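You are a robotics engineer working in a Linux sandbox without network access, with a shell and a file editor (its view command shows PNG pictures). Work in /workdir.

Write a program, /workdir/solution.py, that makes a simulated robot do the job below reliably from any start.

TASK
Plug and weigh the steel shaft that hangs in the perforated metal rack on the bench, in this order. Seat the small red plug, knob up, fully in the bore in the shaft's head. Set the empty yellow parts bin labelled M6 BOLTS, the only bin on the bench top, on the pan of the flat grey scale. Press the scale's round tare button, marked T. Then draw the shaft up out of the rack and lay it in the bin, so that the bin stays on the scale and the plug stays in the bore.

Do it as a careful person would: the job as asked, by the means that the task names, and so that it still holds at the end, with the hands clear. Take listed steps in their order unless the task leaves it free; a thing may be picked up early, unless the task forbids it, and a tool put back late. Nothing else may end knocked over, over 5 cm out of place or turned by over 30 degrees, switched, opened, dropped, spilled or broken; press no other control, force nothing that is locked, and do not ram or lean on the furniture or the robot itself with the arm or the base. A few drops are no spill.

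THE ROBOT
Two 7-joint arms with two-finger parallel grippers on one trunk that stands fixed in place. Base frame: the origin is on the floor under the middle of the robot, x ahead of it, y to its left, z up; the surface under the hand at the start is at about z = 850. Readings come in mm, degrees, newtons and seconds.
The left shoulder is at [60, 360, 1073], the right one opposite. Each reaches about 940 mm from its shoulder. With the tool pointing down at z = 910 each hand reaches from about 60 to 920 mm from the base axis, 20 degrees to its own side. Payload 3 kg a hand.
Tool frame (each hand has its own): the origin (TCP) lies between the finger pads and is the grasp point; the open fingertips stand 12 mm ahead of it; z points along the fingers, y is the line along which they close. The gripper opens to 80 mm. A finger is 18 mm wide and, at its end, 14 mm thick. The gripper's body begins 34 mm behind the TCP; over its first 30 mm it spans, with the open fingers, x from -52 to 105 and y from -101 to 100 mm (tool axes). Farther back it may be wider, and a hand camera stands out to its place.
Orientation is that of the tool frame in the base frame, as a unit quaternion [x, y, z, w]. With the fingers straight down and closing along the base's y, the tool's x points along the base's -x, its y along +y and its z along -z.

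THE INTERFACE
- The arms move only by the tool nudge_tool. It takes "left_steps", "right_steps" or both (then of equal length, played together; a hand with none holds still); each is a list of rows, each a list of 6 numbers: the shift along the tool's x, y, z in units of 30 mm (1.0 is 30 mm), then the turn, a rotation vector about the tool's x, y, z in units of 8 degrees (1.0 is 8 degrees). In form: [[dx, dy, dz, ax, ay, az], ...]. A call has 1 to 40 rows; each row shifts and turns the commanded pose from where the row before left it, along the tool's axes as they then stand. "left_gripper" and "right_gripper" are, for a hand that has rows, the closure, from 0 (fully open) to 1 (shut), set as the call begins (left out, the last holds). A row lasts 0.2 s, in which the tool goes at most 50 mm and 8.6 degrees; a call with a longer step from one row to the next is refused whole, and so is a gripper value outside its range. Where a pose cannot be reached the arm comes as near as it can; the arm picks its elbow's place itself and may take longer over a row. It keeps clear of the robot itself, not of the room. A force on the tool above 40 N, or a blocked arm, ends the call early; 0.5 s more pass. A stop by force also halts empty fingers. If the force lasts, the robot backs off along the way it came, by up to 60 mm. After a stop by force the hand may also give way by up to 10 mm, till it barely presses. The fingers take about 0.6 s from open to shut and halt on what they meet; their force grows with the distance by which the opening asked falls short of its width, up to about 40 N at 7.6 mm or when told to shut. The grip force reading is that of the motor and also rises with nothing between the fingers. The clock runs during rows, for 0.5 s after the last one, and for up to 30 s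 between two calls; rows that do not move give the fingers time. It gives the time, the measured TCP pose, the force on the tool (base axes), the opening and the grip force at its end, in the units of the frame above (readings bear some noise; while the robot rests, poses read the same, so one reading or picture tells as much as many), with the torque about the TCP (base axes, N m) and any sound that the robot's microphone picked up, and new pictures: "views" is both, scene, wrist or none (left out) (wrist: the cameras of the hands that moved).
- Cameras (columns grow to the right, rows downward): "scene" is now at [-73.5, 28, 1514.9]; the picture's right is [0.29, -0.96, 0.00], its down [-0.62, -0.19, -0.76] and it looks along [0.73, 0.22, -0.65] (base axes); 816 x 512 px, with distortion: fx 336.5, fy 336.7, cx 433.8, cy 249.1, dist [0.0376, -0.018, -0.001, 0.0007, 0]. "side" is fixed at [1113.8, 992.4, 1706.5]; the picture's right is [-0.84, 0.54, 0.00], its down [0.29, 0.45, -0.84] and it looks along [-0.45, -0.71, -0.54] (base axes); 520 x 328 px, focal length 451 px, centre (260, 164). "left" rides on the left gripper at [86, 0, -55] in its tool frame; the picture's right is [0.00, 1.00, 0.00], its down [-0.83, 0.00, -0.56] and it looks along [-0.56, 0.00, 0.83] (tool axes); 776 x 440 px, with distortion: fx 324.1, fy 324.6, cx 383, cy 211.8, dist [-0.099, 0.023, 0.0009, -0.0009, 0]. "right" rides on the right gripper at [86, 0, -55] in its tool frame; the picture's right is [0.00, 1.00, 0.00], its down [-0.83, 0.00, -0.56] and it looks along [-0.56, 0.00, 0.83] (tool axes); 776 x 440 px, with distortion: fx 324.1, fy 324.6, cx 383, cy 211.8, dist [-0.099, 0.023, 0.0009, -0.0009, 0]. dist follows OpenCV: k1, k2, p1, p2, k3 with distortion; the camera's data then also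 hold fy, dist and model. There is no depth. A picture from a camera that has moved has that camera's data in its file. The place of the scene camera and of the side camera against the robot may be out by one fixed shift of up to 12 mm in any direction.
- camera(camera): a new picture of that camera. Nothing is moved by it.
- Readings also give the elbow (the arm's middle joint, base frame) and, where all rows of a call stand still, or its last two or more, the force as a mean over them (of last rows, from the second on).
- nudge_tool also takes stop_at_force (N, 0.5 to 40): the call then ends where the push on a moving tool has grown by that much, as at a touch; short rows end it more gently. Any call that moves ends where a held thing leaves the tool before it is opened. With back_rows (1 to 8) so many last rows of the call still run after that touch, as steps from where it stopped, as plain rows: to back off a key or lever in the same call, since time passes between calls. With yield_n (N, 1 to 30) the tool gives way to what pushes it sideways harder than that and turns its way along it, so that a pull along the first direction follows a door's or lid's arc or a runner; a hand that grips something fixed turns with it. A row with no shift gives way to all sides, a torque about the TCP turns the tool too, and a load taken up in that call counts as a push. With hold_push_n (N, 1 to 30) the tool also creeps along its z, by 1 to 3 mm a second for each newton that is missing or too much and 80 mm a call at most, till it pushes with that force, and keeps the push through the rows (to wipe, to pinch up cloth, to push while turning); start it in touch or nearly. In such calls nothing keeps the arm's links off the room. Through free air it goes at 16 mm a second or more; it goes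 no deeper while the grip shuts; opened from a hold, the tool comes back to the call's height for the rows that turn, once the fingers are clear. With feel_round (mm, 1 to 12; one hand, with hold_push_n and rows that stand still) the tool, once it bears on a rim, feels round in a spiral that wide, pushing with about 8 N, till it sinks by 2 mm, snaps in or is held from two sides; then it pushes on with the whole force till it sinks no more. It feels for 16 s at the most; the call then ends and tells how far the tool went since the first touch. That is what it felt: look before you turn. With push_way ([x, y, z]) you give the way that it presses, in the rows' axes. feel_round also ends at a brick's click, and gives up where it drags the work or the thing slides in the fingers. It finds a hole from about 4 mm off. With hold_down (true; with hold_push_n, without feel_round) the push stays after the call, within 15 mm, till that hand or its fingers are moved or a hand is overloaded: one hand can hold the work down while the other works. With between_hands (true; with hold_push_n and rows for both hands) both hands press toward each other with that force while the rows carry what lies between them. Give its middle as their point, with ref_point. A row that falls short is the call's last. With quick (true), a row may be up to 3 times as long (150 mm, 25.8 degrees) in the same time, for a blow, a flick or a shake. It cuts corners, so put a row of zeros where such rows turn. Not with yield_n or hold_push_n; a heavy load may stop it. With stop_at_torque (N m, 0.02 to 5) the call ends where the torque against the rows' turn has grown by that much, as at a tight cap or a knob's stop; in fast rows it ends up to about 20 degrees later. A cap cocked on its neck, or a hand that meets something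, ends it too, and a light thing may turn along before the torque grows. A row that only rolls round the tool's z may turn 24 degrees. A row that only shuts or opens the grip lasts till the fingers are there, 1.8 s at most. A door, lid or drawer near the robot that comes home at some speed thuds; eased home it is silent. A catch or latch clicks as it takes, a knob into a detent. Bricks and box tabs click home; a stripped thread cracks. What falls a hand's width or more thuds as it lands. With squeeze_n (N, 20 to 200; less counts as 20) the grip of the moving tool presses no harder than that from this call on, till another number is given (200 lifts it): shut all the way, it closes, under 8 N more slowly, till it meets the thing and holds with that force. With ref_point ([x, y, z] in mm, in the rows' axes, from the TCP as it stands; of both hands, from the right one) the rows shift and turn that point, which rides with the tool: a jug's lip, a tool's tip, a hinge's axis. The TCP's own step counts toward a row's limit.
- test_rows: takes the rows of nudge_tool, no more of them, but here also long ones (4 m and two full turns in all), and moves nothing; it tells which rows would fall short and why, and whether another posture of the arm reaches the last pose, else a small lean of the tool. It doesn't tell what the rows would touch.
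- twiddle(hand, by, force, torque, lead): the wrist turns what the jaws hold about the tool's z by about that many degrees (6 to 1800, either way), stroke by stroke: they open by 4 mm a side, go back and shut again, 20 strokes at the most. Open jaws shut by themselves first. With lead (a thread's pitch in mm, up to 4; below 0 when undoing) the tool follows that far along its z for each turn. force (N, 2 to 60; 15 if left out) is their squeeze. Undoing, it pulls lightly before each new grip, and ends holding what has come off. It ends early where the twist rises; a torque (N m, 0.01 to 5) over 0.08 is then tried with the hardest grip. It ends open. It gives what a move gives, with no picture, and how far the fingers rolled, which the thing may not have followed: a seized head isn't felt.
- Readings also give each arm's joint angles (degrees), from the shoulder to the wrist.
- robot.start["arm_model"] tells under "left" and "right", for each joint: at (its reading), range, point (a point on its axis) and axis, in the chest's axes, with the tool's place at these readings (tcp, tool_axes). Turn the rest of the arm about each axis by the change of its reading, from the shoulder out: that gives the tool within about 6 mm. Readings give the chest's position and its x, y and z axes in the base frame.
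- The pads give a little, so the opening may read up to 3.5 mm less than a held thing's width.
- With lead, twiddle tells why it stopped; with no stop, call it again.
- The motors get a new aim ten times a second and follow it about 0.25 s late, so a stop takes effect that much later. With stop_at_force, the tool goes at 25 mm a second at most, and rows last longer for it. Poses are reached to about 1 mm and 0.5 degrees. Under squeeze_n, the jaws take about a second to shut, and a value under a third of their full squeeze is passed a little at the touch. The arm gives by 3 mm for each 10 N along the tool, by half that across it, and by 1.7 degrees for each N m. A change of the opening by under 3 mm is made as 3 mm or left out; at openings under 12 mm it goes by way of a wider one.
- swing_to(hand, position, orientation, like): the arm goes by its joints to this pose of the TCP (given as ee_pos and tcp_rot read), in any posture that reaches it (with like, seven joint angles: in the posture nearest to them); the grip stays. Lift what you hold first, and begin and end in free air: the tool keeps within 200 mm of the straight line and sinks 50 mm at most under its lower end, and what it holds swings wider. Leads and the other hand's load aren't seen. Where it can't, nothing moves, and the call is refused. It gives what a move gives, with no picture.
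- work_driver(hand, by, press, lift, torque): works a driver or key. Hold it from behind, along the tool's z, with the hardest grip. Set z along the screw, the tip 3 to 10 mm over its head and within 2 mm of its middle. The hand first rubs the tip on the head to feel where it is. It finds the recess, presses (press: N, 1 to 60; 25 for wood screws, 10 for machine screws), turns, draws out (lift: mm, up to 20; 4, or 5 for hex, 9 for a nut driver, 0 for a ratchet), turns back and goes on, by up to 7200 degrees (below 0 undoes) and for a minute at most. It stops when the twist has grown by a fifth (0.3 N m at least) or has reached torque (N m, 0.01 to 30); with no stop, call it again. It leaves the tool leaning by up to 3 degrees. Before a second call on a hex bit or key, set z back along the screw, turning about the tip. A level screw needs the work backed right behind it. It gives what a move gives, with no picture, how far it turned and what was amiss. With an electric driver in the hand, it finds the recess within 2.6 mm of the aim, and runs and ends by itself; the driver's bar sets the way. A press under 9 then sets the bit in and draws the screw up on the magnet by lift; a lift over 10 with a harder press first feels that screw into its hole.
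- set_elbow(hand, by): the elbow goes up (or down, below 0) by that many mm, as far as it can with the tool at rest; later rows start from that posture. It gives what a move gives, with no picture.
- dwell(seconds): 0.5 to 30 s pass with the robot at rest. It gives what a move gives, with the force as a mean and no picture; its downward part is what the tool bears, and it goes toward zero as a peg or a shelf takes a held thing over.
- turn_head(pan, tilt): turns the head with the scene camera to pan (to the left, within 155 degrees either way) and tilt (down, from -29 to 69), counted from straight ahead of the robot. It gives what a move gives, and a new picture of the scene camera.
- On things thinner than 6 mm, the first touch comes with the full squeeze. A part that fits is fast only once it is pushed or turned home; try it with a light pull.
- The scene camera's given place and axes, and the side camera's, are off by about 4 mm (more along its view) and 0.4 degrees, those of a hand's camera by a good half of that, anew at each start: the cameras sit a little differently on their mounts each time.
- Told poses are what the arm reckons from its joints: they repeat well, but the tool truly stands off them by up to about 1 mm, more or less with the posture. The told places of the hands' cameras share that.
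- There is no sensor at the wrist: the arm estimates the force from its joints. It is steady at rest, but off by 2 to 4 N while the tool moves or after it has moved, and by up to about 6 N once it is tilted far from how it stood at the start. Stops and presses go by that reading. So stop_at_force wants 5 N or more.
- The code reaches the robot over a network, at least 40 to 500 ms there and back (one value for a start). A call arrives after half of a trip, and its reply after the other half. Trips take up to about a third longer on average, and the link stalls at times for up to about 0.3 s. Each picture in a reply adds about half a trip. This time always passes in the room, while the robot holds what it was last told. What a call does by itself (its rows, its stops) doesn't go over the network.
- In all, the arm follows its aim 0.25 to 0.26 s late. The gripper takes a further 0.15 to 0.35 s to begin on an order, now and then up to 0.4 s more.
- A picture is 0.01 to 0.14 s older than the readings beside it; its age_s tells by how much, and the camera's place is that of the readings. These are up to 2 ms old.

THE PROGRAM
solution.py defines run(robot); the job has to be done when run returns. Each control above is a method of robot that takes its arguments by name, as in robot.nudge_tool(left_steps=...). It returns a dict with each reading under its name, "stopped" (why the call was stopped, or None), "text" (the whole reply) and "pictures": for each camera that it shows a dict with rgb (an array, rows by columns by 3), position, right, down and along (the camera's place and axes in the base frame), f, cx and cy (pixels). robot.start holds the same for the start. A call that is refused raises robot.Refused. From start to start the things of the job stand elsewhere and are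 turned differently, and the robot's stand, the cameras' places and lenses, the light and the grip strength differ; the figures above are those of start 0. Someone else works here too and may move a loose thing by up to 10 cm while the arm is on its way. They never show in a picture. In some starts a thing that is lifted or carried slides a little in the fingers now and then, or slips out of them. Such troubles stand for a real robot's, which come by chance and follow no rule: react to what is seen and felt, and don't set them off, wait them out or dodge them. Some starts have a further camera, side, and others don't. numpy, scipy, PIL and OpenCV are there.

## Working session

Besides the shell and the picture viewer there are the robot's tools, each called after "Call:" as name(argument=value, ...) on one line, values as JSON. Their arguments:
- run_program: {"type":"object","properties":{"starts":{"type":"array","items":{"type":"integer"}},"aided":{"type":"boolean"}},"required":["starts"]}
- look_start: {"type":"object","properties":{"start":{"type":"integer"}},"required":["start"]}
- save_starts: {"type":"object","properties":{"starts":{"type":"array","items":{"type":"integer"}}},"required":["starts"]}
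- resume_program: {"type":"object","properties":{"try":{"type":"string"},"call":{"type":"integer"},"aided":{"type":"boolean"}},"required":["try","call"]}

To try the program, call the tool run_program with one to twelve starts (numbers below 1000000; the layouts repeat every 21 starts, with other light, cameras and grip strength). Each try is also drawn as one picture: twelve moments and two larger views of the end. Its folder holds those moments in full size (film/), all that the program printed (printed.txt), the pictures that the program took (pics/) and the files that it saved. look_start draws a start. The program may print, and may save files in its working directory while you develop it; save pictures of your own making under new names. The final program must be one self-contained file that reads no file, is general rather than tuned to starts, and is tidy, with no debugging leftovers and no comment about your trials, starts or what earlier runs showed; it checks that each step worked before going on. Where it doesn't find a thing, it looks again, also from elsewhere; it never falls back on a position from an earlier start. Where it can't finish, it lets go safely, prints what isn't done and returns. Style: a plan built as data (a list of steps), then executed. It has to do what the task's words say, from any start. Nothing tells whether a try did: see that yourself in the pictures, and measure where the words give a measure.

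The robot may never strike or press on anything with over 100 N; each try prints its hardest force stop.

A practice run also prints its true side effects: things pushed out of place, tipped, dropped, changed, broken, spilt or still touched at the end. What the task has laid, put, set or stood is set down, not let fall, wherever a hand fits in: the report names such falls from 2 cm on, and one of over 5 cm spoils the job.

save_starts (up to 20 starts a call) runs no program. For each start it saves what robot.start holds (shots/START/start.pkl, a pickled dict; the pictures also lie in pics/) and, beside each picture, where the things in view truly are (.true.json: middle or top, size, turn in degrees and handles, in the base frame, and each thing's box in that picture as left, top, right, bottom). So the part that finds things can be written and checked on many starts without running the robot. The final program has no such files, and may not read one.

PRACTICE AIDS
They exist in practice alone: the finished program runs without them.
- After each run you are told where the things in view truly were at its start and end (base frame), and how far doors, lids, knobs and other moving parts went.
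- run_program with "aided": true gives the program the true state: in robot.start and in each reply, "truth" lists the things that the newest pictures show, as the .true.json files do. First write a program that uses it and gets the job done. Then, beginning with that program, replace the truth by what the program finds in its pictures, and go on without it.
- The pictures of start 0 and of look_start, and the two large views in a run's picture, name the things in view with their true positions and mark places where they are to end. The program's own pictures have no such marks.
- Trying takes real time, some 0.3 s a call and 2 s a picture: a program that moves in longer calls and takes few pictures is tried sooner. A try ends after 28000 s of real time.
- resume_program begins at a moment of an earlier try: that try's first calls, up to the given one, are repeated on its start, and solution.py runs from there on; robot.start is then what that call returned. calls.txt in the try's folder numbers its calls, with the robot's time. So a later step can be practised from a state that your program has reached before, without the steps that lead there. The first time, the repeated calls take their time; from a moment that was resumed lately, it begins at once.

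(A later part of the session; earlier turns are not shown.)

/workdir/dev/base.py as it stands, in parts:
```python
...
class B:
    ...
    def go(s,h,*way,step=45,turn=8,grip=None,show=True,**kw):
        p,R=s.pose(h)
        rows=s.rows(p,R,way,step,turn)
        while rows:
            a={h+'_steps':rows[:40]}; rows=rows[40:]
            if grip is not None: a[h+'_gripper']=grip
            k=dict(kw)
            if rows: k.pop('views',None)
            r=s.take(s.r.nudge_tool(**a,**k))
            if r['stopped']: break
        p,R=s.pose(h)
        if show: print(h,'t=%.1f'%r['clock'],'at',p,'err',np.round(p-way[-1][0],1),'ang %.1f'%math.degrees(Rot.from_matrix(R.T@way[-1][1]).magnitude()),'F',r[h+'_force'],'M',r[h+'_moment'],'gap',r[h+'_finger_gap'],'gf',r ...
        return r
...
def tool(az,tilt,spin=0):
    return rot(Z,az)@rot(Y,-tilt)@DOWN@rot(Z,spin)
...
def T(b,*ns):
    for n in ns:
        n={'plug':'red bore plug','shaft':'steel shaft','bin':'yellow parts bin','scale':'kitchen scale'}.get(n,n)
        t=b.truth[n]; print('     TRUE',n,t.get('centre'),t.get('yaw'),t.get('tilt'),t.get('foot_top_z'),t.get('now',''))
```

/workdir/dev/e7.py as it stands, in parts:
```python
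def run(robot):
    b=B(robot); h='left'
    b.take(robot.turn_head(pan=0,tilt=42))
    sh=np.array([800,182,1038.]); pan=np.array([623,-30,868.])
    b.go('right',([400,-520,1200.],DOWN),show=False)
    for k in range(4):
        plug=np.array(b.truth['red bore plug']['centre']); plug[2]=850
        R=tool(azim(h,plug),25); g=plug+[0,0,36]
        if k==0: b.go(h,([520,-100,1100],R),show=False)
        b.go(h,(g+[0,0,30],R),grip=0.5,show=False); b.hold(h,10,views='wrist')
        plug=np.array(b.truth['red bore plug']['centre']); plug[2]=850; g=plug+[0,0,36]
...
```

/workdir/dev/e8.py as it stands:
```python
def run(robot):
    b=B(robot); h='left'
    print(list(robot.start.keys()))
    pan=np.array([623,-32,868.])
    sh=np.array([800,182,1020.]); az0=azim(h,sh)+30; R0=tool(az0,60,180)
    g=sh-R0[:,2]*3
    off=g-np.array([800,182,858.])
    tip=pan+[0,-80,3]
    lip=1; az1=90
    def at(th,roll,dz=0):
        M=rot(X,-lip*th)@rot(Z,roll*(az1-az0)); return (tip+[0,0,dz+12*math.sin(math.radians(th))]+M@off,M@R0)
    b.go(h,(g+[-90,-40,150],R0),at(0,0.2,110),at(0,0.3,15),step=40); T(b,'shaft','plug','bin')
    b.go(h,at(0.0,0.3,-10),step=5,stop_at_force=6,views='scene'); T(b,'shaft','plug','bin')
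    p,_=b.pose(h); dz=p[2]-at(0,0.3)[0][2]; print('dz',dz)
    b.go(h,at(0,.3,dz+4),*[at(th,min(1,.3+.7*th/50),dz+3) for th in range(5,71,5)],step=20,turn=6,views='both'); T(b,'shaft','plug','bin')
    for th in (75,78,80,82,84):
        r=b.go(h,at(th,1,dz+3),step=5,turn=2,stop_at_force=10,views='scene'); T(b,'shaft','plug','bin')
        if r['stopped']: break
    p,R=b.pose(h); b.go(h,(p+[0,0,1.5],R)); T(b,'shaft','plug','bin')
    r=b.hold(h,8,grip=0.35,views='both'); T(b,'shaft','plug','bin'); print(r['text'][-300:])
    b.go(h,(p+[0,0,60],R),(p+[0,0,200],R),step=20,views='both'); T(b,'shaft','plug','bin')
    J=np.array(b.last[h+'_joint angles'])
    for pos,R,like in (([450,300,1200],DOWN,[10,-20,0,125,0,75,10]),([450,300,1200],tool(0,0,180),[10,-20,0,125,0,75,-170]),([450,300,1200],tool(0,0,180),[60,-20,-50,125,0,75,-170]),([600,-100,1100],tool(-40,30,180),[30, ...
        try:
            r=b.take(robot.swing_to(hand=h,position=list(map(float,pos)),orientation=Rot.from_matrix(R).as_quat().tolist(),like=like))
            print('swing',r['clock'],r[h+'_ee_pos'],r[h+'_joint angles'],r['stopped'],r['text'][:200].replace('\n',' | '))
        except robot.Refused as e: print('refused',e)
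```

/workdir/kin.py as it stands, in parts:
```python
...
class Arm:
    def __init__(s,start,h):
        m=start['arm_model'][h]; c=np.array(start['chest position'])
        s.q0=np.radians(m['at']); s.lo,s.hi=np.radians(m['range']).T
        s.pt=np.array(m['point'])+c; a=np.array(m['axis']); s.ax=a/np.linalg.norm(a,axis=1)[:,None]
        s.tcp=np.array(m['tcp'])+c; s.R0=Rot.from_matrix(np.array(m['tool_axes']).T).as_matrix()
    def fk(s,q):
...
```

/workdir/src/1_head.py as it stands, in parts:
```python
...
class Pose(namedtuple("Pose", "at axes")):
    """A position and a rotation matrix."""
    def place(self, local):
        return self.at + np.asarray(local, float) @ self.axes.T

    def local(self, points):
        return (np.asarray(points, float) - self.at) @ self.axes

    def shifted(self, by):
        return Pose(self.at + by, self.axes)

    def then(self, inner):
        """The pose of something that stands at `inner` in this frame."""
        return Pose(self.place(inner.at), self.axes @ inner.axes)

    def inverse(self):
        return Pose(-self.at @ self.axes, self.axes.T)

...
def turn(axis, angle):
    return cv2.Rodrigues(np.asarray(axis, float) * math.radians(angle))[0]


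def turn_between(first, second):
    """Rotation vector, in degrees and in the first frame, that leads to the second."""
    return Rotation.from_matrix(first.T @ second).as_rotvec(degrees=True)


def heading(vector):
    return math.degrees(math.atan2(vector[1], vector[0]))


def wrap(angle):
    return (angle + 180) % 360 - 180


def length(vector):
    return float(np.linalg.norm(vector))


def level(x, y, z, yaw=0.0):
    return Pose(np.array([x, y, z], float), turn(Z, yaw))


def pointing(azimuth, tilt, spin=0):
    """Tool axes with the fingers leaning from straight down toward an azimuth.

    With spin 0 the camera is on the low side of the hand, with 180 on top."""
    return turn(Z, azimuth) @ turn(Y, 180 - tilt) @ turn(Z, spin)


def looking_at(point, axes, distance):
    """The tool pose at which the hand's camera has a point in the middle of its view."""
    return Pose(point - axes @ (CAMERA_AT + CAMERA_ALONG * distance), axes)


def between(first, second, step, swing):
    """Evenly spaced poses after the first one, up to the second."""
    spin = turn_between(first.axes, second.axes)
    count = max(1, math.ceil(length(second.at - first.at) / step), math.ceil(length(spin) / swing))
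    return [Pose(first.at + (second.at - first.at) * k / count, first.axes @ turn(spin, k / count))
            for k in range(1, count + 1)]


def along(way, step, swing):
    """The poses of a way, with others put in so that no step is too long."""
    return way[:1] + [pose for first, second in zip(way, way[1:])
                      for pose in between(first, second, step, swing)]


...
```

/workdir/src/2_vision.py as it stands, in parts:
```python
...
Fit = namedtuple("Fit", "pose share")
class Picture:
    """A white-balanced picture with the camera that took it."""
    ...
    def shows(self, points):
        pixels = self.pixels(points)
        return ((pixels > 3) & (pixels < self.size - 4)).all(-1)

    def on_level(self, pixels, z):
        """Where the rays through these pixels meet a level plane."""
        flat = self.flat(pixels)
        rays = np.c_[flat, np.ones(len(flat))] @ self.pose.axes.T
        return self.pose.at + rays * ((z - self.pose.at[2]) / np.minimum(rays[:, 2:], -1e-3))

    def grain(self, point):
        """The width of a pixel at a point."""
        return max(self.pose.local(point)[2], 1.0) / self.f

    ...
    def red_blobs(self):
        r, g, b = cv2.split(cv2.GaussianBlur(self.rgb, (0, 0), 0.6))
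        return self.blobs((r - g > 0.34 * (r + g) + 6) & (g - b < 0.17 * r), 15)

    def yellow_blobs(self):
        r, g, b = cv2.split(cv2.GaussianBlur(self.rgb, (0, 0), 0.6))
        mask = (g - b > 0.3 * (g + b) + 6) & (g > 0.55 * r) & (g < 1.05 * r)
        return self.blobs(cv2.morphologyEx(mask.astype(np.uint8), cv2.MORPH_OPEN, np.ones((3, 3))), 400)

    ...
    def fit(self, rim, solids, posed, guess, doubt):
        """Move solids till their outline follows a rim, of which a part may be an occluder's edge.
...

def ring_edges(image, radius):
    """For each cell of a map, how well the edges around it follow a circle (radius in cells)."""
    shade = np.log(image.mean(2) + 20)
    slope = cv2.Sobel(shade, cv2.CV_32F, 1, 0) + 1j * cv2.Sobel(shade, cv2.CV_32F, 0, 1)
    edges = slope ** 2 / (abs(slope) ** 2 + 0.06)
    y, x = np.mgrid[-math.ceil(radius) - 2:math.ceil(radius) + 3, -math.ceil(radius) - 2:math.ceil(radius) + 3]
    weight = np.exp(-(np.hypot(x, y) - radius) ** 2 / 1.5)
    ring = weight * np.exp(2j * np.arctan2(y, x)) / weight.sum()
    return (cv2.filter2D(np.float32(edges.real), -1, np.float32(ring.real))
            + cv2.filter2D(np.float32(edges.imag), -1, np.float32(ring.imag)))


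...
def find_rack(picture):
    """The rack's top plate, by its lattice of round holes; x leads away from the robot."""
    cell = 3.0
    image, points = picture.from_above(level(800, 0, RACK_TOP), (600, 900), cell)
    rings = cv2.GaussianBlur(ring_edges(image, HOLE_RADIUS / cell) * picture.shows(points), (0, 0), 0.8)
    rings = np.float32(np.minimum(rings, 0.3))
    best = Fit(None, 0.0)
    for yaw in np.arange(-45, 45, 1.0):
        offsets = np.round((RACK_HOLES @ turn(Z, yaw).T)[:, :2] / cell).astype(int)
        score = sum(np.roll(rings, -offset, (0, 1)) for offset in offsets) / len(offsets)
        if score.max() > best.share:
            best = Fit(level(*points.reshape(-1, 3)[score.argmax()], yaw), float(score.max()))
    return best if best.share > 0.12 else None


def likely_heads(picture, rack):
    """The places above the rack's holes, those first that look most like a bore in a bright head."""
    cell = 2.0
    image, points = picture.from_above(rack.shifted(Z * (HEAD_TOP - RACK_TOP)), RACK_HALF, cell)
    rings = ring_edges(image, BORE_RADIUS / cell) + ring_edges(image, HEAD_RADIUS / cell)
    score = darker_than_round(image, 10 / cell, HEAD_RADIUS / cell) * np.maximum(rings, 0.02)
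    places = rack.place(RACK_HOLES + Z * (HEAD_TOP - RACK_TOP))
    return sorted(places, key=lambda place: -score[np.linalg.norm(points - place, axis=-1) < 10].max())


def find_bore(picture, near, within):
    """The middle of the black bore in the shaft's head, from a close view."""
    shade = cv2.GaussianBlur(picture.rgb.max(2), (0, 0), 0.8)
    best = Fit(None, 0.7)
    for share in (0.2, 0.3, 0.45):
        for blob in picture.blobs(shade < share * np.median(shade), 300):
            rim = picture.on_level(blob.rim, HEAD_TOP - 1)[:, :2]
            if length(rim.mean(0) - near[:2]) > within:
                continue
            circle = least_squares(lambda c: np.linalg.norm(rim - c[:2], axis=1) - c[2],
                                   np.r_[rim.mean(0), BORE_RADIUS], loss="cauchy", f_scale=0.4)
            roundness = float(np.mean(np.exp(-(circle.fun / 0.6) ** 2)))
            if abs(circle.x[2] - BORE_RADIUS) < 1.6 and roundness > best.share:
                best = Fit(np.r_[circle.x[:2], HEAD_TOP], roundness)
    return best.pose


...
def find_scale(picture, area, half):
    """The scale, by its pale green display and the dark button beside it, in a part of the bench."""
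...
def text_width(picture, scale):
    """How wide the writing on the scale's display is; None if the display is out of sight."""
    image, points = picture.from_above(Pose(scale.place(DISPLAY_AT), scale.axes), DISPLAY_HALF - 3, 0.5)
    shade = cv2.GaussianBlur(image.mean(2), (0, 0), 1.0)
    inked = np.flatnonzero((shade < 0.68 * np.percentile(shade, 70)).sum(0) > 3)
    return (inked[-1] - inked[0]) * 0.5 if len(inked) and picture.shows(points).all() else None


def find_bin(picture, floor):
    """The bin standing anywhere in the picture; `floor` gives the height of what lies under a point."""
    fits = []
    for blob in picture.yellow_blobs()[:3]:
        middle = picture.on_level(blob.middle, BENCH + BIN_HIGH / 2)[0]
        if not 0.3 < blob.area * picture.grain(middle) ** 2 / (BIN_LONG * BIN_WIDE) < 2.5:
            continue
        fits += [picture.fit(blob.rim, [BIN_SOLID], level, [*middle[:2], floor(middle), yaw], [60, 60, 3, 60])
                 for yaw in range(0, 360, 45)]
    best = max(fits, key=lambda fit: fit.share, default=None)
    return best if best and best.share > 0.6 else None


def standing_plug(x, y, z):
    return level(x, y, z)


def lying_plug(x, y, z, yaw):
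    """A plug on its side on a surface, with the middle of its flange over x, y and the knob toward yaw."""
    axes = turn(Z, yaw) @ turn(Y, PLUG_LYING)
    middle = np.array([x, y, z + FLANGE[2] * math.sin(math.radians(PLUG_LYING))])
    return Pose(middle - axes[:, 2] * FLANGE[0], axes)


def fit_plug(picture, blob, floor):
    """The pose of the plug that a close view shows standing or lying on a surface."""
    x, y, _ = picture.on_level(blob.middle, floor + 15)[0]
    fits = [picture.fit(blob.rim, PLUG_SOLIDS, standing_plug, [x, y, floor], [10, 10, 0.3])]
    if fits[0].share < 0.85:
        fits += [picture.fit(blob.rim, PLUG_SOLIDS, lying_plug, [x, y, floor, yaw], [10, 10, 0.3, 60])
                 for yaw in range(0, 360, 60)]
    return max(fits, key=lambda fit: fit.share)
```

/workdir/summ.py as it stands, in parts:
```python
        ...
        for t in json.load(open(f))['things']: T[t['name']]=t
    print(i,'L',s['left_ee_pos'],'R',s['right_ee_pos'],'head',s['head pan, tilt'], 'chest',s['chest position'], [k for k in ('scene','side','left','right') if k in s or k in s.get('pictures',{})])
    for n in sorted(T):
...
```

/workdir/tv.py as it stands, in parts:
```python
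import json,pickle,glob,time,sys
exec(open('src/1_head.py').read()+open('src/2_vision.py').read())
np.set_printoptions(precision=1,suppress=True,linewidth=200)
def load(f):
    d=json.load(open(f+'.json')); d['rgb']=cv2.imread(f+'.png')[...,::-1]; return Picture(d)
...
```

```bash
cd /workdir; cat > src/3_motion.py <<'E'
# ------------------------------------------------------------ reach and room

Block = namedtuple("Block", "pose half")
Option = namedtuple("Option", "hand way cost choice")
Route = namedtuple("Route", "hand way choice joints score")

# The hand as balls in the tool frame: x, y, z, radius.
HAND_BALLS = np.array([[x, y, -34, 0] for x in (-30, 30) for y in np.linspace(-101, 101, 9)]
                      + [[0, y, -66, 32] for y in np.linspace(-72, 72, 5)]
                      + [[-42, 0, -60, 14], [-42, 0, -80, 14], [92, 0, -62, 24], [58, 0, -80, 12],
                         [0, 0, -125, 50], [0, 0, -175, 55], [0, 0, -235, 55]], float)
FINGER_BALLS = np.array([[0, y, 0, 16] for y in (-47, 0, 47)], float)
LINK_RADIUS = 72.0
STRETCHED = 27.0                # the elbow's angle when the arm is straight


def block(frame, low, high):
    low, high = np.array(low, float), np.array(high, float)
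    return Block(Pose(frame.place((low + high) / 2), frame.axes), (high - low) / 2)


def room_to(blocks, centres, radii):
    """The least gap between some balls and some blocks, for each set of balls."""
    room = np.full(centres.shape[:-2], np.inf)
    for pose, half in blocks:
        beyond = abs(pose.local(centres)) - half
        gaps = np.linalg.norm(np.maximum(beyond, 0), axis=-1) + np.minimum(beyond.max(-1), 0) - radii
        room = np.minimum(room, gaps.min(-1))
    return room


class Arm:
    """An arm's kinematics, worked out for many postures at once."""

    def __init__(self, start, hand):
        model = start["arm_model"][hand]
        chest = Pose(np.array(start["chest position"], float), np.array(start["chest axes"], float).T)
        self.rest = np.array(model["at"], float)
        self.low, self.high = np.array(model["range"], float).T
        self.low[3] = STRETCHED
        self.points = chest.place(model["point"])
        axes = np.array(model["axis"]) @ chest.axes.T
        self.axes = axes / np.linalg.norm(axes, axis=1, keepdims=True)
        self.tool = chest.then(Pose(np.array(model["tcp"]), Rotation.from_matrix(np.transpose(model["tool_axes"])).as_matrix()))
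        self.shoulder = self.points[0]
        self.parked = self.folded(55 * SIDE[hand], 0)

    @staticmethod
    def folded(azimuth, roll):
        """The posture with the hand drawn in, high and pointing down."""
        return np.array([-azimuth, -42, 0, 135, 0, 87, roll], float)

    def bearing(self, point):
        return heading(point - self.shoulder)

    def forward(self, joints):
        """Tool positions, tool axes, and a point and a direction for each joint."""
        spin, shift = np.tile(np.eye(3), (len(joints), 1, 1)), np.zeros((len(joints), 3))
        points, axes = [], []
        for point, axis, angle in zip(self.points, self.axes, np.radians(joints - self.rest).T[..., None, None]):
            points.append(spin @ point + shift)
            axes.append(spin @ axis)
            cross = np.cross(np.eye(3), axis)
            spin = spin @ (np.eye(3) + np.sin(angle) * cross + (1 - np.cos(angle)) * (cross @ cross))
            shift = points[-1] - spin @ point
        return spin @ self.tool.at + shift, spin @ self.tool.axes, np.stack(points, 1), np.stack(axes, 1)

    def pose(self, joints):
        at, axes, _, _ = self.forward(joints[None])
        return Pose(at[0], axes[0])

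    def solve(self, joints, at, axes, rounds):
        """The postures that reach these poses with the least motion, and by how much they miss."""
        for _ in range(rounds):
            now_at, now_axes, points, pivots = self.forward(joints)
            error = np.c_[(at - now_at) / 300, np.cross(now_axes, axes, axis=1).sum(2) / 2]
            rates = np.concatenate([np.cross(pivots, now_at[:, None] - points) / 300, pivots], 2)
            change = (rates @ np.linalg.solve(rates.swapaxes(1, 2) @ rates + 1e-4 * np.eye(6), error[..., None]))[..., 0]
            change *= 0.4 / np.maximum(abs(change).max(1, keepdims=True), 0.4)
            joints = np.clip(joints + np.degrees(change), self.low, self.high)
        return joints, np.linalg.norm(at - now_at, axis=1) + 40 * np.linalg.norm(axes - now_axes, axis=(1, 2))

    def postures(self, at, axes, swivel):
        """Elbow-up postures for these poses, with the elbow swung aside by about `swivel`."""
        wrists = at - 200 * axes[..., 2] - self.shoulder
        joints = np.tile([0.0, 5, swivel, 100, 0, 75, 0], (len(at), 1))
        joints[:, 0] = swivel - np.degrees(np.arctan2(wrists[:, 1], wrists[:, 0]))
        rest = self.forward(joints)[1].swapaxes(1, 2) @ axes
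        roll = np.degrees(np.arctan2(rest[:, 1, 0] - rest[:, 0, 1], rest[:, 0, 0] + rest[:, 1, 1]))
        middle = (self.low[6] + self.high[6]) / 2
        joints[:, 6] = middle + wrap(-roll - middle)
        return self.solve(joints, at, axes, 14)

    def links(self, joints):
        """Balls along the forearm, from the elbow to the wrist."""
        points = self.forward(joints)[2]
        return points[:, 3:4] + (points[:, 4:5] - points[:, 3:4]) * np.linspace(0, 1, 5)[:, None]

    def room(self, joints, blocks, balls=HAND_BALLS):
        """The least gap between the arm and the blocks or its own column, for each posture."""
        at, axes, _, _ = self.forward(joints)
        centres = at[:, None] + balls[:, :3] @ axes.swapaxes(1, 2)
        column = block(level(*self.shoulder), (-80, -80, -400), (80, 80, 80))
        return np.minimum(room_to([*blocks, column], centres, balls[:, 3]), room_to(blocks, self.links(joints), LINK_RADIUS))

    def judge(self, ways, blocks, swivel):
        """For each way the posture to begin it in, and how much it leaves to spare in the joints and in the room."""
        count = max(map(len, ways))
        at, axes = (np.array([[way[min(k, len(way) - 1)][part] for way in ways] for k in range(count)]) for part in (0, 1))
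        first, miss = self.postures(at[0], axes[0], swivel)
        joints, spare = first.copy(), np.where(miss < 2, np.inf, -np.inf)
        for k in range(count):
            live = np.flatnonzero(spare > 0)
            if not len(live):
                break
            after, miss = self.solve(joints[live], at[k, live], axes[k, live], 4)
            limits = np.minimum(after - self.low, self.high - after).min(1)
            jerk = abs(after - joints[live]).max(1)
            spare[live] = np.min([spare[live], limits, 45 - jerk, self.room(after, blocks), np.where(miss < 2, 99, -1)], 0)
            joints[live] = after
        return first, spare


# -------------------------------------------------------------------- motion

class Setback(Exception):
    """An attempt that did not come off."""


class Body:
    """The robot, moved by poses rather than rows."""

    def __init__(self, robot):
        self.robot = robot
        self.readings = dict(robot.start)
        self.arms = {hand: Arm(robot.start, hand) for hand in SIDE}

    def call(self, control, **arguments):
        try:
            reply = getattr(self.robot, control)(**arguments)
        except self.robot.Refused as refusal:
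            raise Setback(f"{control} was refused: {refusal}") from refusal
        self.readings.update(reply)
        return reply

    def pose(self, hand):
        return Pose(np.array(self.readings[f"{hand}_ee_pos"], float),
                    Rotation.from_quat(self.readings[f"{hand}_tcp_rot"]).as_matrix())

    def joints(self, hand):
        return np.array(self.readings[f"{hand}_joint angles"], float)

    def gap(self, hand):
        return self.readings[f"{hand}_finger_gap"]

    def picture(self, camera):
        return Picture(self.call("camera", camera=camera)["pictures"][camera])

    def head_picture(self, pan, tilt):
        return Picture(self.call("turn_head", pan=float(pan), tilt=float(tilt))["pictures"]["scene"])

    def nudge(self, hand, rows, gap=None, **options):
        options[f"{hand}_steps"] = np.asarray(rows, float).tolist()
        if gap is not None:
            options[f"{hand}_gripper"] = 1 - gap / OPENING
        return self.call("nudge_tool", **options)

    def grip(self, hand, gap):
        self.nudge(hand, np.zeros((5, 6)), gap)
        return self.gap(hand)

    def follow(self, hand, way, step, swing, **options):
        """Take the tool through some poses; the reply of the last call tells whether it was stopped."""
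        poses = along([self.pose(hand), *way], step, swing)
        rows = [np.r_[before.local(after.at) / 30, turn_between(before.axes, after.axes) / 8]
                for before, after in zip(poses, poses[1:])] + [np.zeros(6)]
        for begin in range(0, len(rows), 40):
            reply = self.nudge(hand, rows[begin:begin + 40], **options)
            if reply["stopped"]:
                break
        return reply

    def move(self, hand, way, step=40, swing=8, within=6.0, **options):
        """A move through free air, which has to arrive."""
        for _ in range(3):
            stopped = self.follow(hand, way, step, swing, **options)["stopped"]
            if stopped:
                raise Setback(stopped)
            way, now = way[-1:], self.pose(hand)
            miss = length(now.at - way[0].at) + length(turn_between(now.axes, way[0].axes))
            if miss < within:
                return
        if miss > 6:
            raise Setback(f"the {hand} hand fell short of its aim")

    def feel(self, hand, way, force, **options):
        """A slow move that ends at a touch, with the reply."""
        return self.follow(hand, way, 5, 2, stop_at_force=force, **options)

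    def swing(self, hand, joints):
        """Go to a posture straight through the joints, in parts that keep the tool near a line."""
        arm, now = self.arms[hand], self.joints(hand)
        if abs(joints - now).max() < 1:
            return
        halfway = (now + joints) / 2
        begin, middle, end = arm.pose(now), arm.pose(halfway), arm.pose(joints)
        if length(middle.at - (begin.at + end.at) / 2) > 130 or middle.at[2] < min(begin.at[2], end.at[2]) - 30:
            self.swing(hand, halfway)
        reply = self.call("swing_to", hand=hand, position=end.at.tolist(), like=joints.tolist(),
                          orientation=Rotation.from_matrix(end.axes).as_quat().tolist())
        if reply["stopped"]:
            raise Setback(reply["stopped"])

    def travel(self, hand, joints, blocks):
        """Take an empty hand to a posture, by way of folded ones where the blocks are in the way."""
        arm, now = self.arms[hand], self.joints(hand)
        here, there = (arm.folded(arm.bearing(arm.links(end[None])[0, -1]), end[6]) for end in (now, joints))
        detours = [[], [(now + joints + here + there) / 4], [(now + here) / 2, (joints + there) / 2],
                   [(here + there) / 2], [here], [there], [here, there]]
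        balls, rooms = np.r_[HAND_BALLS, FINGER_BALLS], []
        for detour in detours:
            stations = [now, *detour, joints]
            trail = np.concatenate([np.linspace(a, b, 25) for a, b in zip(stations, stations[1:])])
            room = arm.room(trail, blocks, balls)
            rooms.append(min(room.min() - min(room[0], room[-1], 40) + 3, 0))
        for station in [*detours[int(np.argmax(rooms))], joints]:
            self.swing(hand, station)

    def choose(self, options, blocks, least=4.0):
        """The best of some options, by what it leaves to spare, its cost and how far off it begins."""
        best = None
        for hand, arm in self.arms.items():
            own = [option for option in options if option.hand == hand]
            ways = [along(option.way, 70, 14) for option in own]
            for swivel in (0, 35, -35) if own else ():
                first, spare = arm.judge(ways, blocks + self.parked_blocks(hand), swivel)
                scores = (np.minimum(spare, 22) - [option.cost for option in own]
                          - abs(first - self.joints(hand)).max(1) / 60 - abs(swivel) / 20)
                k = np.where(spare > least, scores, -np.inf).argmax()
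                if spare[k] > least and (best is None or scores[k] > best.score):
                    best = Route(hand, own[k].way, own[k].choice, first[k], scores[k])
        return best

    def parked_blocks(self, hand):
        """The room that the other arm takes up while it is parked."""
        other = self.arms[other_hand(hand)]
        centres = [other.shoulder, other.shoulder - 150 * Z, *other.links(other.parked[None])[0, ::2],
                   other.pose(other.parked).at + 60 * Z]
        return [block(level(*centre), (-100, -100, -100), (100, 100, 100)) for centre in centres]


def other_hand(hand):
    return "left" if hand == "right" else "right"


E
cat > tk.py <<'E'
import json,pickle,glob,time,sys
exec(''.join(open(f).read() for f in sorted(glob.glob('src/[123]*.py'))))
np.set_printoptions(precision=1,suppress=True,linewidth=200)
st=pickle.load(open('shots/0/start.pkl','rb'))
for h in SIDE:
    A=Arm(st,h); print(A.pose(A.parked), A.pose(A.folded(0,0)).at, A.links(A.parked[None])[0])
    P=[Pose(np.array([600,200.*SIDE[h],1000]),pointing(az*SIDE[h],t,s)) for az,t,s in((0,0,0),(40,30,0),(0,30,180),(40,60,180),(-90,0,0),(90,0,0))]
    for sw in (0,35):
        q,m=A.postures(np.array([p.at for p in P]),np.array([p.axes for p in P]),sw); print(np.c_[q,m])
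E
python tk.py
```

```text
Pose(at=array([ 246.9,  626.6, 1218.4]), axes=array([[-0.6, -0.8,  0. ],
       [-0.8,  0.6, -0. ],
       [-0. , -0. , -1. ]])) [ 385.7  359.8 1218.4] [[ -26.1  236.9 1363.1]
 [  29.5  316.3 1378.6]
 [  85.1  395.7 1394.2]
 [ 140.7  475.1 1409.8]
 [ 196.4  554.5 1425.4]]
[[  16.5    7.1   -0.   120.6   -0.    52.3   16.5    0. ]
 [  23.6    3.2   -2.6  130.   -43.    39.6   93.1    0. ]
 [  14.7    0.3   -0.4  139.5  -33.3   13.  -134.9    0. ]
 [  30.     5.5   -1.7  132.1  -82.7   54.1  -50.6    0. ]
 [  16.5    7.1   -0.   120.6   -0.    52.3  -73.5    0. ]
 [  16.5    7.1   -0.   120.6   -0.    52.3  106.5    0. ]]
[[  19.2    7.1   -2.8  120.6    0.4   52.3   16.2    0. ]
 [  26.5    3.1   -5.6  130.2  -43.2   39.3 -209.    55. ]
 [  11.5    0.3    2.8  139.5  -33.4   13.  -134.9    0. ]
 [  21.5    5.5    7.   132.1  -83.2   54.8  -50.5    0. ]
 [  19.2    7.1   -2.8  120.6    0.4   52.3  -73.8    0. ]
 [  12.9    7.1    3.7  120.6   -0.6   52.3 -209.    42.7]]
Pose(at=array([ 246.7,  -93.4, 1218.2]), axes=array([[-0.6, -0.8, -0. ],
       [-0.8,  0.6, -0. ],
       [ 0. ,  0. , -1. ]])) [ 385.6 -360.1 1218.2] [[ -26.3 -483.1 1363. ]
 [  29.4 -403.6 1378.6]
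 [  85.  -324.2 1394.2]
 [ 140.7 -244.8 1409.7]
 [ 196.3 -165.4 1425.3]]
[[   0.3    7.4   16.6  120.5   -2.7   52.4   18.4    0. ]
 [ -19.3    4.3   40.8  129.6  -46.5   41.5   95.2    0. ]
 [ -13.     0.4   27.3  139.5  -33.8   13.1 -134.5    0. ]
 [ -71.3  -44.    92.8  137.1  -37.2   20.   -74.2    0. ]
 [   6.9    7.2    9.7  120.6   -1.2   52.3  119.   112.6]
 [   3.6    7.3   13.2  120.6   -2.1   52.4  108.     0. ]]
[[  -2.8    7.5   19.8  120.5   -3.2   52.4   18.8    0. ]
 [  -5.1    3.6   26.4  129.7  -45.1   40.8   94.4    0. ]
 [ -27.3    0.5   40.4  139.8  -42.9   10.5  119.    95.7]
 [ -98.3  -43.8  128.9  107.3  131.9  -33.   119.    51.3]
 [  -0.6    7.4   17.5  120.5   -2.8   52.4  -71.5    0. ]
 [ -12.9    8.2   30.1  120.5   -5.2   52.5 -209.    39.8]]
```

```bash
cd /workdir; python - <<'E'
s=open('src/3_motion.py').read()
s=s.replace('''        self.shoulder = self.points[0]
''','''        self.shoulder = self.points[0]
        self.pan_sense = np.sign(self.axes[0, 2])
        self.roll_sense = np.sign(self.axes[6] @ self.tool.axes[:, 2])
''')
s=s.replace('''    @staticmethod
    def folded(azimuth, roll):
        """The posture with the hand drawn in, high and pointing down."""
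        return np.array([-azimuth, -42''','''    def folded(self, azimuth, roll):
        """The posture with the hand drawn in, high and pointing down."""
        return np.array([self.pan_sense * azimuth, -42''')
s=s.replace("joints[:, 0] = swivel - np.degrees(np.arctan2(wrists[:, 1], wrists[:, 0]))","joints[:, 0] = self.pan_sense * np.degrees(np.arctan2(wrists[:, 1], wrists[:, 0])) - swivel")
s=s.replace("middle + wrap(-roll - middle)","middle + wrap(self.roll_sense * roll - middle)")
open('src/3_motion.py','w').write(s)
E
python tk.py
```

```text
Pose(at=array([ 246.9,  626.6, 1218.4]), axes=array([[-0.6, -0.8,  0. ],
       [-0.8,  0.6, -0. ],
       [-0. , -0. , -1. ]])) [ 385.7  359.8 1218.4] [[ -26.1  236.9 1363.1]
 [  29.5  316.3 1378.6]
 [  85.1  395.7 1394.2]
 [ 140.7  475.1 1409.8]
 [ 196.4  554.5 1425.4]]
[[  16.5    7.1   -0.   120.6   -0.    52.3   16.5    0. ]
 [  23.6    3.2   -2.6  130.   -43.    39.6   93.1    0. ]
 [  14.7    0.3   -0.4  139.5  -33.3   13.  -134.9    0. ]
 [  30.     5.5   -1.7  132.1  -82.7   54.1  -50.6    0. ]
 [  16.5    7.1   -0.   120.6   -0.    52.3  -73.5    0. ]
 [  16.5    7.1   -0.   120.6   -0.    52.3  106.5    0. ]]
[[ -17.8    8.6   35.2  120.6   -6.2   52.5   20.9    0. ]
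 [ -12.6    3.9   34.   129.7  -45.8   41.1   94.8    0. ]
 [ -24.9    0.4   39.1  139.5  -34.1   13.1 -134.4    0. ]
 [  -7.8    6.8   37.1  132.   -85.3   57.7  -50.2    0. ]
 [ -17.8    8.6   35.2  120.5   -6.2   52.5  -69.1    0. ]
 [ -17.8    8.6   35.2  120.6   -6.2   52.5  110.9    0. ]]
Pose(at=array([ 246.7, -626.9, 1218.2]), axes=array([[-0.6,  0.8, -0. ],
       [ 0.8,  0.6,  0. ],
       [ 0. ,  0. , -1. ]])) [ 385.6 -360.1 1218.2] [[ -26.1 -237.1 1363. ]
 [  29.5 -316.5 1378.6]
 [  85.1 -396.  1394.2]
 [ 140.6 -475.4 1409.7]
 [ 196.2 -554.8 1425.3]]
[[  16.5    7.1    0.   120.6   -0.    52.3   16.5    0. ]
 [  23.6    3.2   -2.6  130.   -43.    39.7   93.1    0. ]
 [  14.7    0.3   -0.3  139.5  -33.3   13.  -134.9    0. ]
 [  30.1    5.5   -1.7  132.1  -82.7   54.1  -50.6    0. ]
 [  16.5    7.1    0.   120.6   -0.    52.3  -73.5    0. ]
 [  16.5    7.1    0.   120.6   -0.    52.3  106.5    0. ]]
[[ -17.7    8.6   35.2  120.5   -6.3   52.6   20.9    0. ]
 [ -12.6    3.9   34.   129.6  -45.8   41.1   94.8    0. ]
 [ -24.8    0.4   39.1  139.4  -34.1   13.2 -134.3    0. ]
 [  -7.7    6.9   37.1  132.   -85.3   57.8  -50.3    0. ]
 [ -17.7    8.7   35.2  120.5   -6.3   52.6  -69.1    0. ]
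 [ -17.8    8.6   35.2  120.5   -6.3   52.6  110.9    0. ]]
```

```bash
cd /workdir; python - <<'E'
s=open('src/2_vision.py').read()
a=s.index('def find_bin')
s=s[:a]+'''def find_bin(picture, floor):
    """The bin standing anywhere in the picture; `floor` gives the height of what lies under a point."""
    fits = []
    for blob in picture.yellow_blobs()[:3]:
        middle = picture.on_level(blob.middle, BENCH + BIN_HIGH / 2)[0]
        if 0.3 < blob.area * picture.grain(middle) ** 2 / (BIN_LONG * BIN_WIDE) < 2.5:
            fits += [picture.fit(blob.rim, [BIN_SOLID], level, [*middle[:2], floor(middle), yaw], [60, 60, 0.5, 60])
                     for yaw in range(0, 360, 45)]
    return best_pose(fits, 0.6)


def refit_bin(picture, known):
    """The bin near where it was, from a view that may show only a part of it."""
    return best_pose([picture.fit(blob.rim, [BIN_SOLID], level, [*known.at, known.yaw], [10, 10, 0.5, 5])
                      for blob in picture.yellow_blobs()[:1]], 0.45)


def lying_plug(x, y, z, yaw):
    """A plug on its side on a surface, with the middle of its flange over x, y and the knob toward yaw."""
    axes = turn(Z, yaw) @ turn(Y, PLUG_LYING)
    middle = np.array([x, y, z + FLANGE[2] * math.sin(math.radians(PLUG_LYING))])
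    return Pose(middle - axes[:, 2] * FLANGE[0], axes)


def red_blobs_near(picture, point, within):
    """The red patches of about the plug's size that are seen in line with a point, nearest first."""
    found = [(length(picture.on_level(blob.middle, point[2])[0] - point), blob) for blob in picture.red_blobs()
             if 300 < blob.area * picture.grain(point) ** 2 < 1700]
    return [blob for distance, blob in sorted(found, key=lambda pair: pair[0]) if distance < within]


def find_loose_plug(picture, near, within, floor):
    """The plug, standing or lying, from a close view; `floor` gives the height of what lies under a point."""
    for blob in red_blobs_near(picture, near + 17 * Z, within):
        z = floor(picture.on_level(blob.middle, near[2] + 17)[0])
        x, y, _ = picture.on_level(blob.middle, z + 17)[0]
        fits = [picture.fit(blob.rim, PLUG_SOLIDS, level, [x, y, z, 0], [10, 10, 0.1, 1])]
        fits += [picture.fit(blob.rim, PLUG_SOLIDS, lying_plug, [x, y, z, yaw], [10, 10, 0.1, 60])
                 for yaw in range(0, 360, 60)]
        pose = best_pose(fits, 0.5)
        if pose:
            return pose
    return None


def find_seated_plug(picture, bore):
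    """The plug with its stem out of sight in the hanging shaft."""
    return best_pose([picture.fit(blob.rim, PLUG_SOLIDS[:2], level, [*(bore - STEM[1] * Z), 0], [5, 5, 0.1, 1])
                      for blob in red_blobs_near(picture, bore, 25)], 0.6)


def find_held_plug(picture, tool, hold):
    """The plug between the fingers, where `hold` is the tool's pose in its frame as it was gripped."""
    def posed(x, y, z, pitch):
        return tool.then(Pose(np.zeros(3), turn(Y, pitch))).then(hold.inverse()).shifted([x, y, z])

    flange = posed(0, 0, 0, 0).place(Z * FLANGE[0])
    return best_pose([picture.fit(blob.rim, PLUG_SOLIDS, posed, np.zeros(4), [4, 4, 0.3, 1.5])
                      for blob in red_blobs_near(picture, flange, 25)], 0.3)


'''
s=s.replace('''def ring_edges''','''def best_pose(fits, least):
    best = max(fits, key=lambda fit: fit.share, default=None)
    return best.pose if best and best.share > least else None


def ring_edges''',1)
a=s.index('    best = Fit(None, 0.0)\n    for yaw in np.arange(-45'); b=s.index('def likely_heads')
s=s[:a]+'''    fits = []
    for yaw in range(-45, 46):
        offsets = np.round((RACK_HOLES @ turn(Z, yaw).T)[:, :2] / cell).astype(int)
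        score = sum(np.roll(rings, -offset, (0, 1)) for offset in offsets) / len(offsets)
        fits.append(Fit(level(*points.reshape(-1, 3)[score.argmax()], yaw), score.max()))
    rack = best_pose(fits, 0.2)
    return rack if rack and picture.shows(rack.place(RACK_HOLES * [1.7, 1.4, 0])).all() else None


'''+s[b:]
s=s.replace('''    best = Fit(None, 0.7)
    for share''','''    fits = []
    for share''').replace('''            roundness = float(np.mean(np.exp(-(circle.fun / 0.6) ** 2)))
            if abs(circle.x[2] - BORE_RADIUS) < 1.6 and roundness > best.share:
                best = Fit(np.r_[circle.x[:2], HEAD_TOP], roundness)
    return best.pose
''','''            if abs(circle.x[2] - BORE_RADIUS) < 1.6:
                fits.append(Fit(level(*circle.x[:2], HEAD_TOP), np.mean(np.exp(-(circle.fun / 0.6) ** 2))))
    return best_pose(fits, 0.6)
''')
open('src/2_vision.py','w').write(s)
E
cat > src/4_job.py <<'E'
# ----------------------------------------------------------------------- job

PlugMove = namedtuple("PlugMove", "tilt spin pick put goal steep")
BinMove = namedtuple("BinMove", "wall spin goal sweep")
ShaftMove = namedtuple("ShaftMove", "azimuth spin early")

PLUG_GAP, WALL_GAP, HEAD_GAP = (8, 15), (1, 8), (39, 48)    # openings that tell of a good hold
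SHAFT_HOLD = 162.0              # from the shaft's tip to where its head is gripped
TIP_REST = -87.0                # where along the bin the tip is to lie


def is_standing(plug):
    return plug.axes[2, 2] > 0.9


def plug_hold(tilt, spin):
    """The tool in the plug's frame: on the knob, the fingertips just clear of the flange."""
    tips = 12 * math.cos(math.radians(tilt)) + 9 * math.sin(math.radians(tilt))
    return Pose(Z * (KNOB[0] + tips + 2), pointing(0, tilt, spin))


def bin_hold(move):
    """The tool in the bin's frame: on the middle of a long wall."""
    return Pose(np.array([-5, move.wall * (BIN_WIDE - WALL) / 2, BIN_HIGH - 16]), pointing(0, 0, move.spin))


def shaft_hold(move):
    """The tool in the frame of the shaft's tip: on the head, clear of the plug."""
    return Pose(np.array([-2.5, 0, SHAFT_HOLD]), pointing(0, 60, move.spin))


def apart(first, second):
    """How far two poses of a thing are from each other, with each degree counted as a millimetre."""
    return length(first.at - second.at) + length(turn_between(first.axes, second.axes))


class Job:
    """What is known of the bench, and the skills and checks of which the plan is made."""

    def __init__(self, robot):
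        self.body = Body(robot)
        self.rack = self.bore = self.scale = self.bin = self.plug = None
        self.holding = None         # the hand that has something in it
        self.sighting = None        # a hand, its axes, and the bore as its camera saw it from there
        self.head_view = None

    # -- the room

    def blocks(self, *without):
        """What the arms keep off. The bench beside the rack counts as taken: by machines left, by tools right."""
        (deep, wide), bench = RACK_HALF, BENCH - RACK_TOP
        blocks = {
            "bench": block(self.rack, (-deep - STRIP - 20, -1500, -500), (600, 1500, bench)),
            "rack": block(self.rack, (-deep - 5, -wide - 5, bench), (deep, wide + 5, 0)),
            "machines": block(self.rack, (-deep - 15, wide + 40, bench), (600, 1200, 500)),
            "tools": block(self.rack, (-deep - 25, -1200, bench), (600, -wide, bench + 55)),
            "jars": block(self.rack, (-deep + 150, -1200, bench), (600, -wide, bench + 130)),
            "shaft": block(self.bore, (-24, -24, -48), (24, 24, 18)) if self.bore else
            block(self.rack, (-deep, -wide, 0), (deep, wide, 50))}
        if self.scale:
            blocks["scale"] = Block(self.scale.then(level(*SCALE_MIDDLE)), np.r_[SCALE_HALF, 3])
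        if self.bin:
            blocks["bin"] = block(self.bin, BIN_SOLID.min(0), BIN_SOLID.max(0))
        return [item for name, item in blocks.items() if name not in without]

    def floor(self, point):
        """The height of the surface under a point."""
        if (abs(self.rack.local(point)[:2]) < RACK_HALF).all() and point[2] > RACK_TOP - 40:
            return RACK_TOP
        on_scale = self.scale and (abs(self.scale.local(point) - SCALE_MIDDLE)[:2] < SCALE_HALF).all()
        return PAN_TOP if on_scale else BENCH

    def strip(self):
        """The middle of the free bench in front of the rack."""
        return self.rack.then(level(-RACK_HALF[0] - STRIP / 2, 0, BENCH - RACK_TOP))

    def park(self, hand):
        arm = self.body.arms[hand]
        if abs(self.body.joints(hand) - arm.parked)[:6].max() > 5:
            self.body.travel(hand, arm.parked, self.blocks() if self.rack else [])

    def choose(self, options, blocks, purpose):
        route = self.body.choose(options, blocks)
        if route is None:
            raise Setback(f"no arm can {purpose}")
        return route

    def begin(self, route):
        """Bring a route's hand to where the route begins, with the other one out of the way."""
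        self.park(other_hand(route.hand))
        self.body.travel(route.hand, route.joints, self.blocks() + self.body.parked_blocks(route.hand))

    def carry(self, hand, way, gaps, name, **options):
        """Move with a thing in the hand, and make sure that it is still there."""
        try:
            self.body.move(hand, way, **options)
        finally:
            self.check_hold(hand, gaps, name)

    def check_hold(self, hand, gaps, name):
        self.holding = hand if self.body.gap(hand) > min(gaps[0], 5) else None
        if not gaps[0] < self.body.gap(hand) < gaps[1]:
            raise Setback(f"the {name} is not held right" if self.holding else f"the {name} is not in the hand")

    def release(self, hand, gap):
        self.body.grip(hand, gap)
        self.holding = None

    def rise(self, hand, by):
        """Go straight up, however far the arm's aim has sunk into what it pressed on."""
        self.body.follow(hand, [self.body.pose(hand).shifted(by * Z)], 30, 8)

    def make_safe(self):
        """Set down what is held, where it is, and lift low hands clear."""
        if self.holding:
            hand = self.holding
            self.body.feel(hand, [self.body.pose(hand).shifted(-250 * Z)], 7)
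            self.release(hand, min(self.body.gap(hand) + 25, OPENING))
        for hand in SIDE:
            height = self.body.pose(hand).at[2]
            if height < HEAD_TOP + 50:
                self.rise(hand, min(HEAD_TOP + 60 - height, 130))

    # -- looking

    def inspect(self, point, distance, facing=None, leans=(10, 25)):
        """A close picture of a point by whichever hand is best placed, looking toward `facing` if it is given."""
        options = []
        for (hand, arm), spin, lean in itertools.product(self.body.arms.items(), (0, 180), leans):
            aims = [arm.bearing(point) + aside for aside in (0, 30, -30, 60, -60)] if facing is None else \\
                [facing + aside for aside in (0, 25, -25)]
            for k, azimuth in enumerate(aims):
                axes = pointing(azimuth, lean + (34 if spin else -34), spin)
                options.append(Option(hand, [looking_at(point, axes, distance)], 0.2 * k + 0.05 * lean, None))
        route = self.choose(options, self.blocks(), "look there")
        self.begin(route)
        return self.body.picture(route.hand)

    def views(self):
        """Pictures of the bench, from more and more places."""
        for hand in SIDE:
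            self.park(hand)
        yield self.head_view or self.body.picture("scene")
        ahead = heading(self.strip().at) if self.rack else 0
        for pan, tilt in ((0, 45), (-35, 45), (35, 45), (0, 62)):
            yield self.body.head_picture(ahead + pan, tilt)
        for azimuth, (hand, arm) in itertools.product((55, 15, -25), self.body.arms.items()):
            self.body.travel(hand, arm.folded(azimuth * SIDE[hand], 0), self.blocks() if self.rack else [])
            yield self.body.picture(hand)
            self.park(hand)

    def search(self, name, finder):
        for picture in self.views():
            found = finder(picture)
            if found:
                return found
        raise Setback(f"the {name} is not to be seen")

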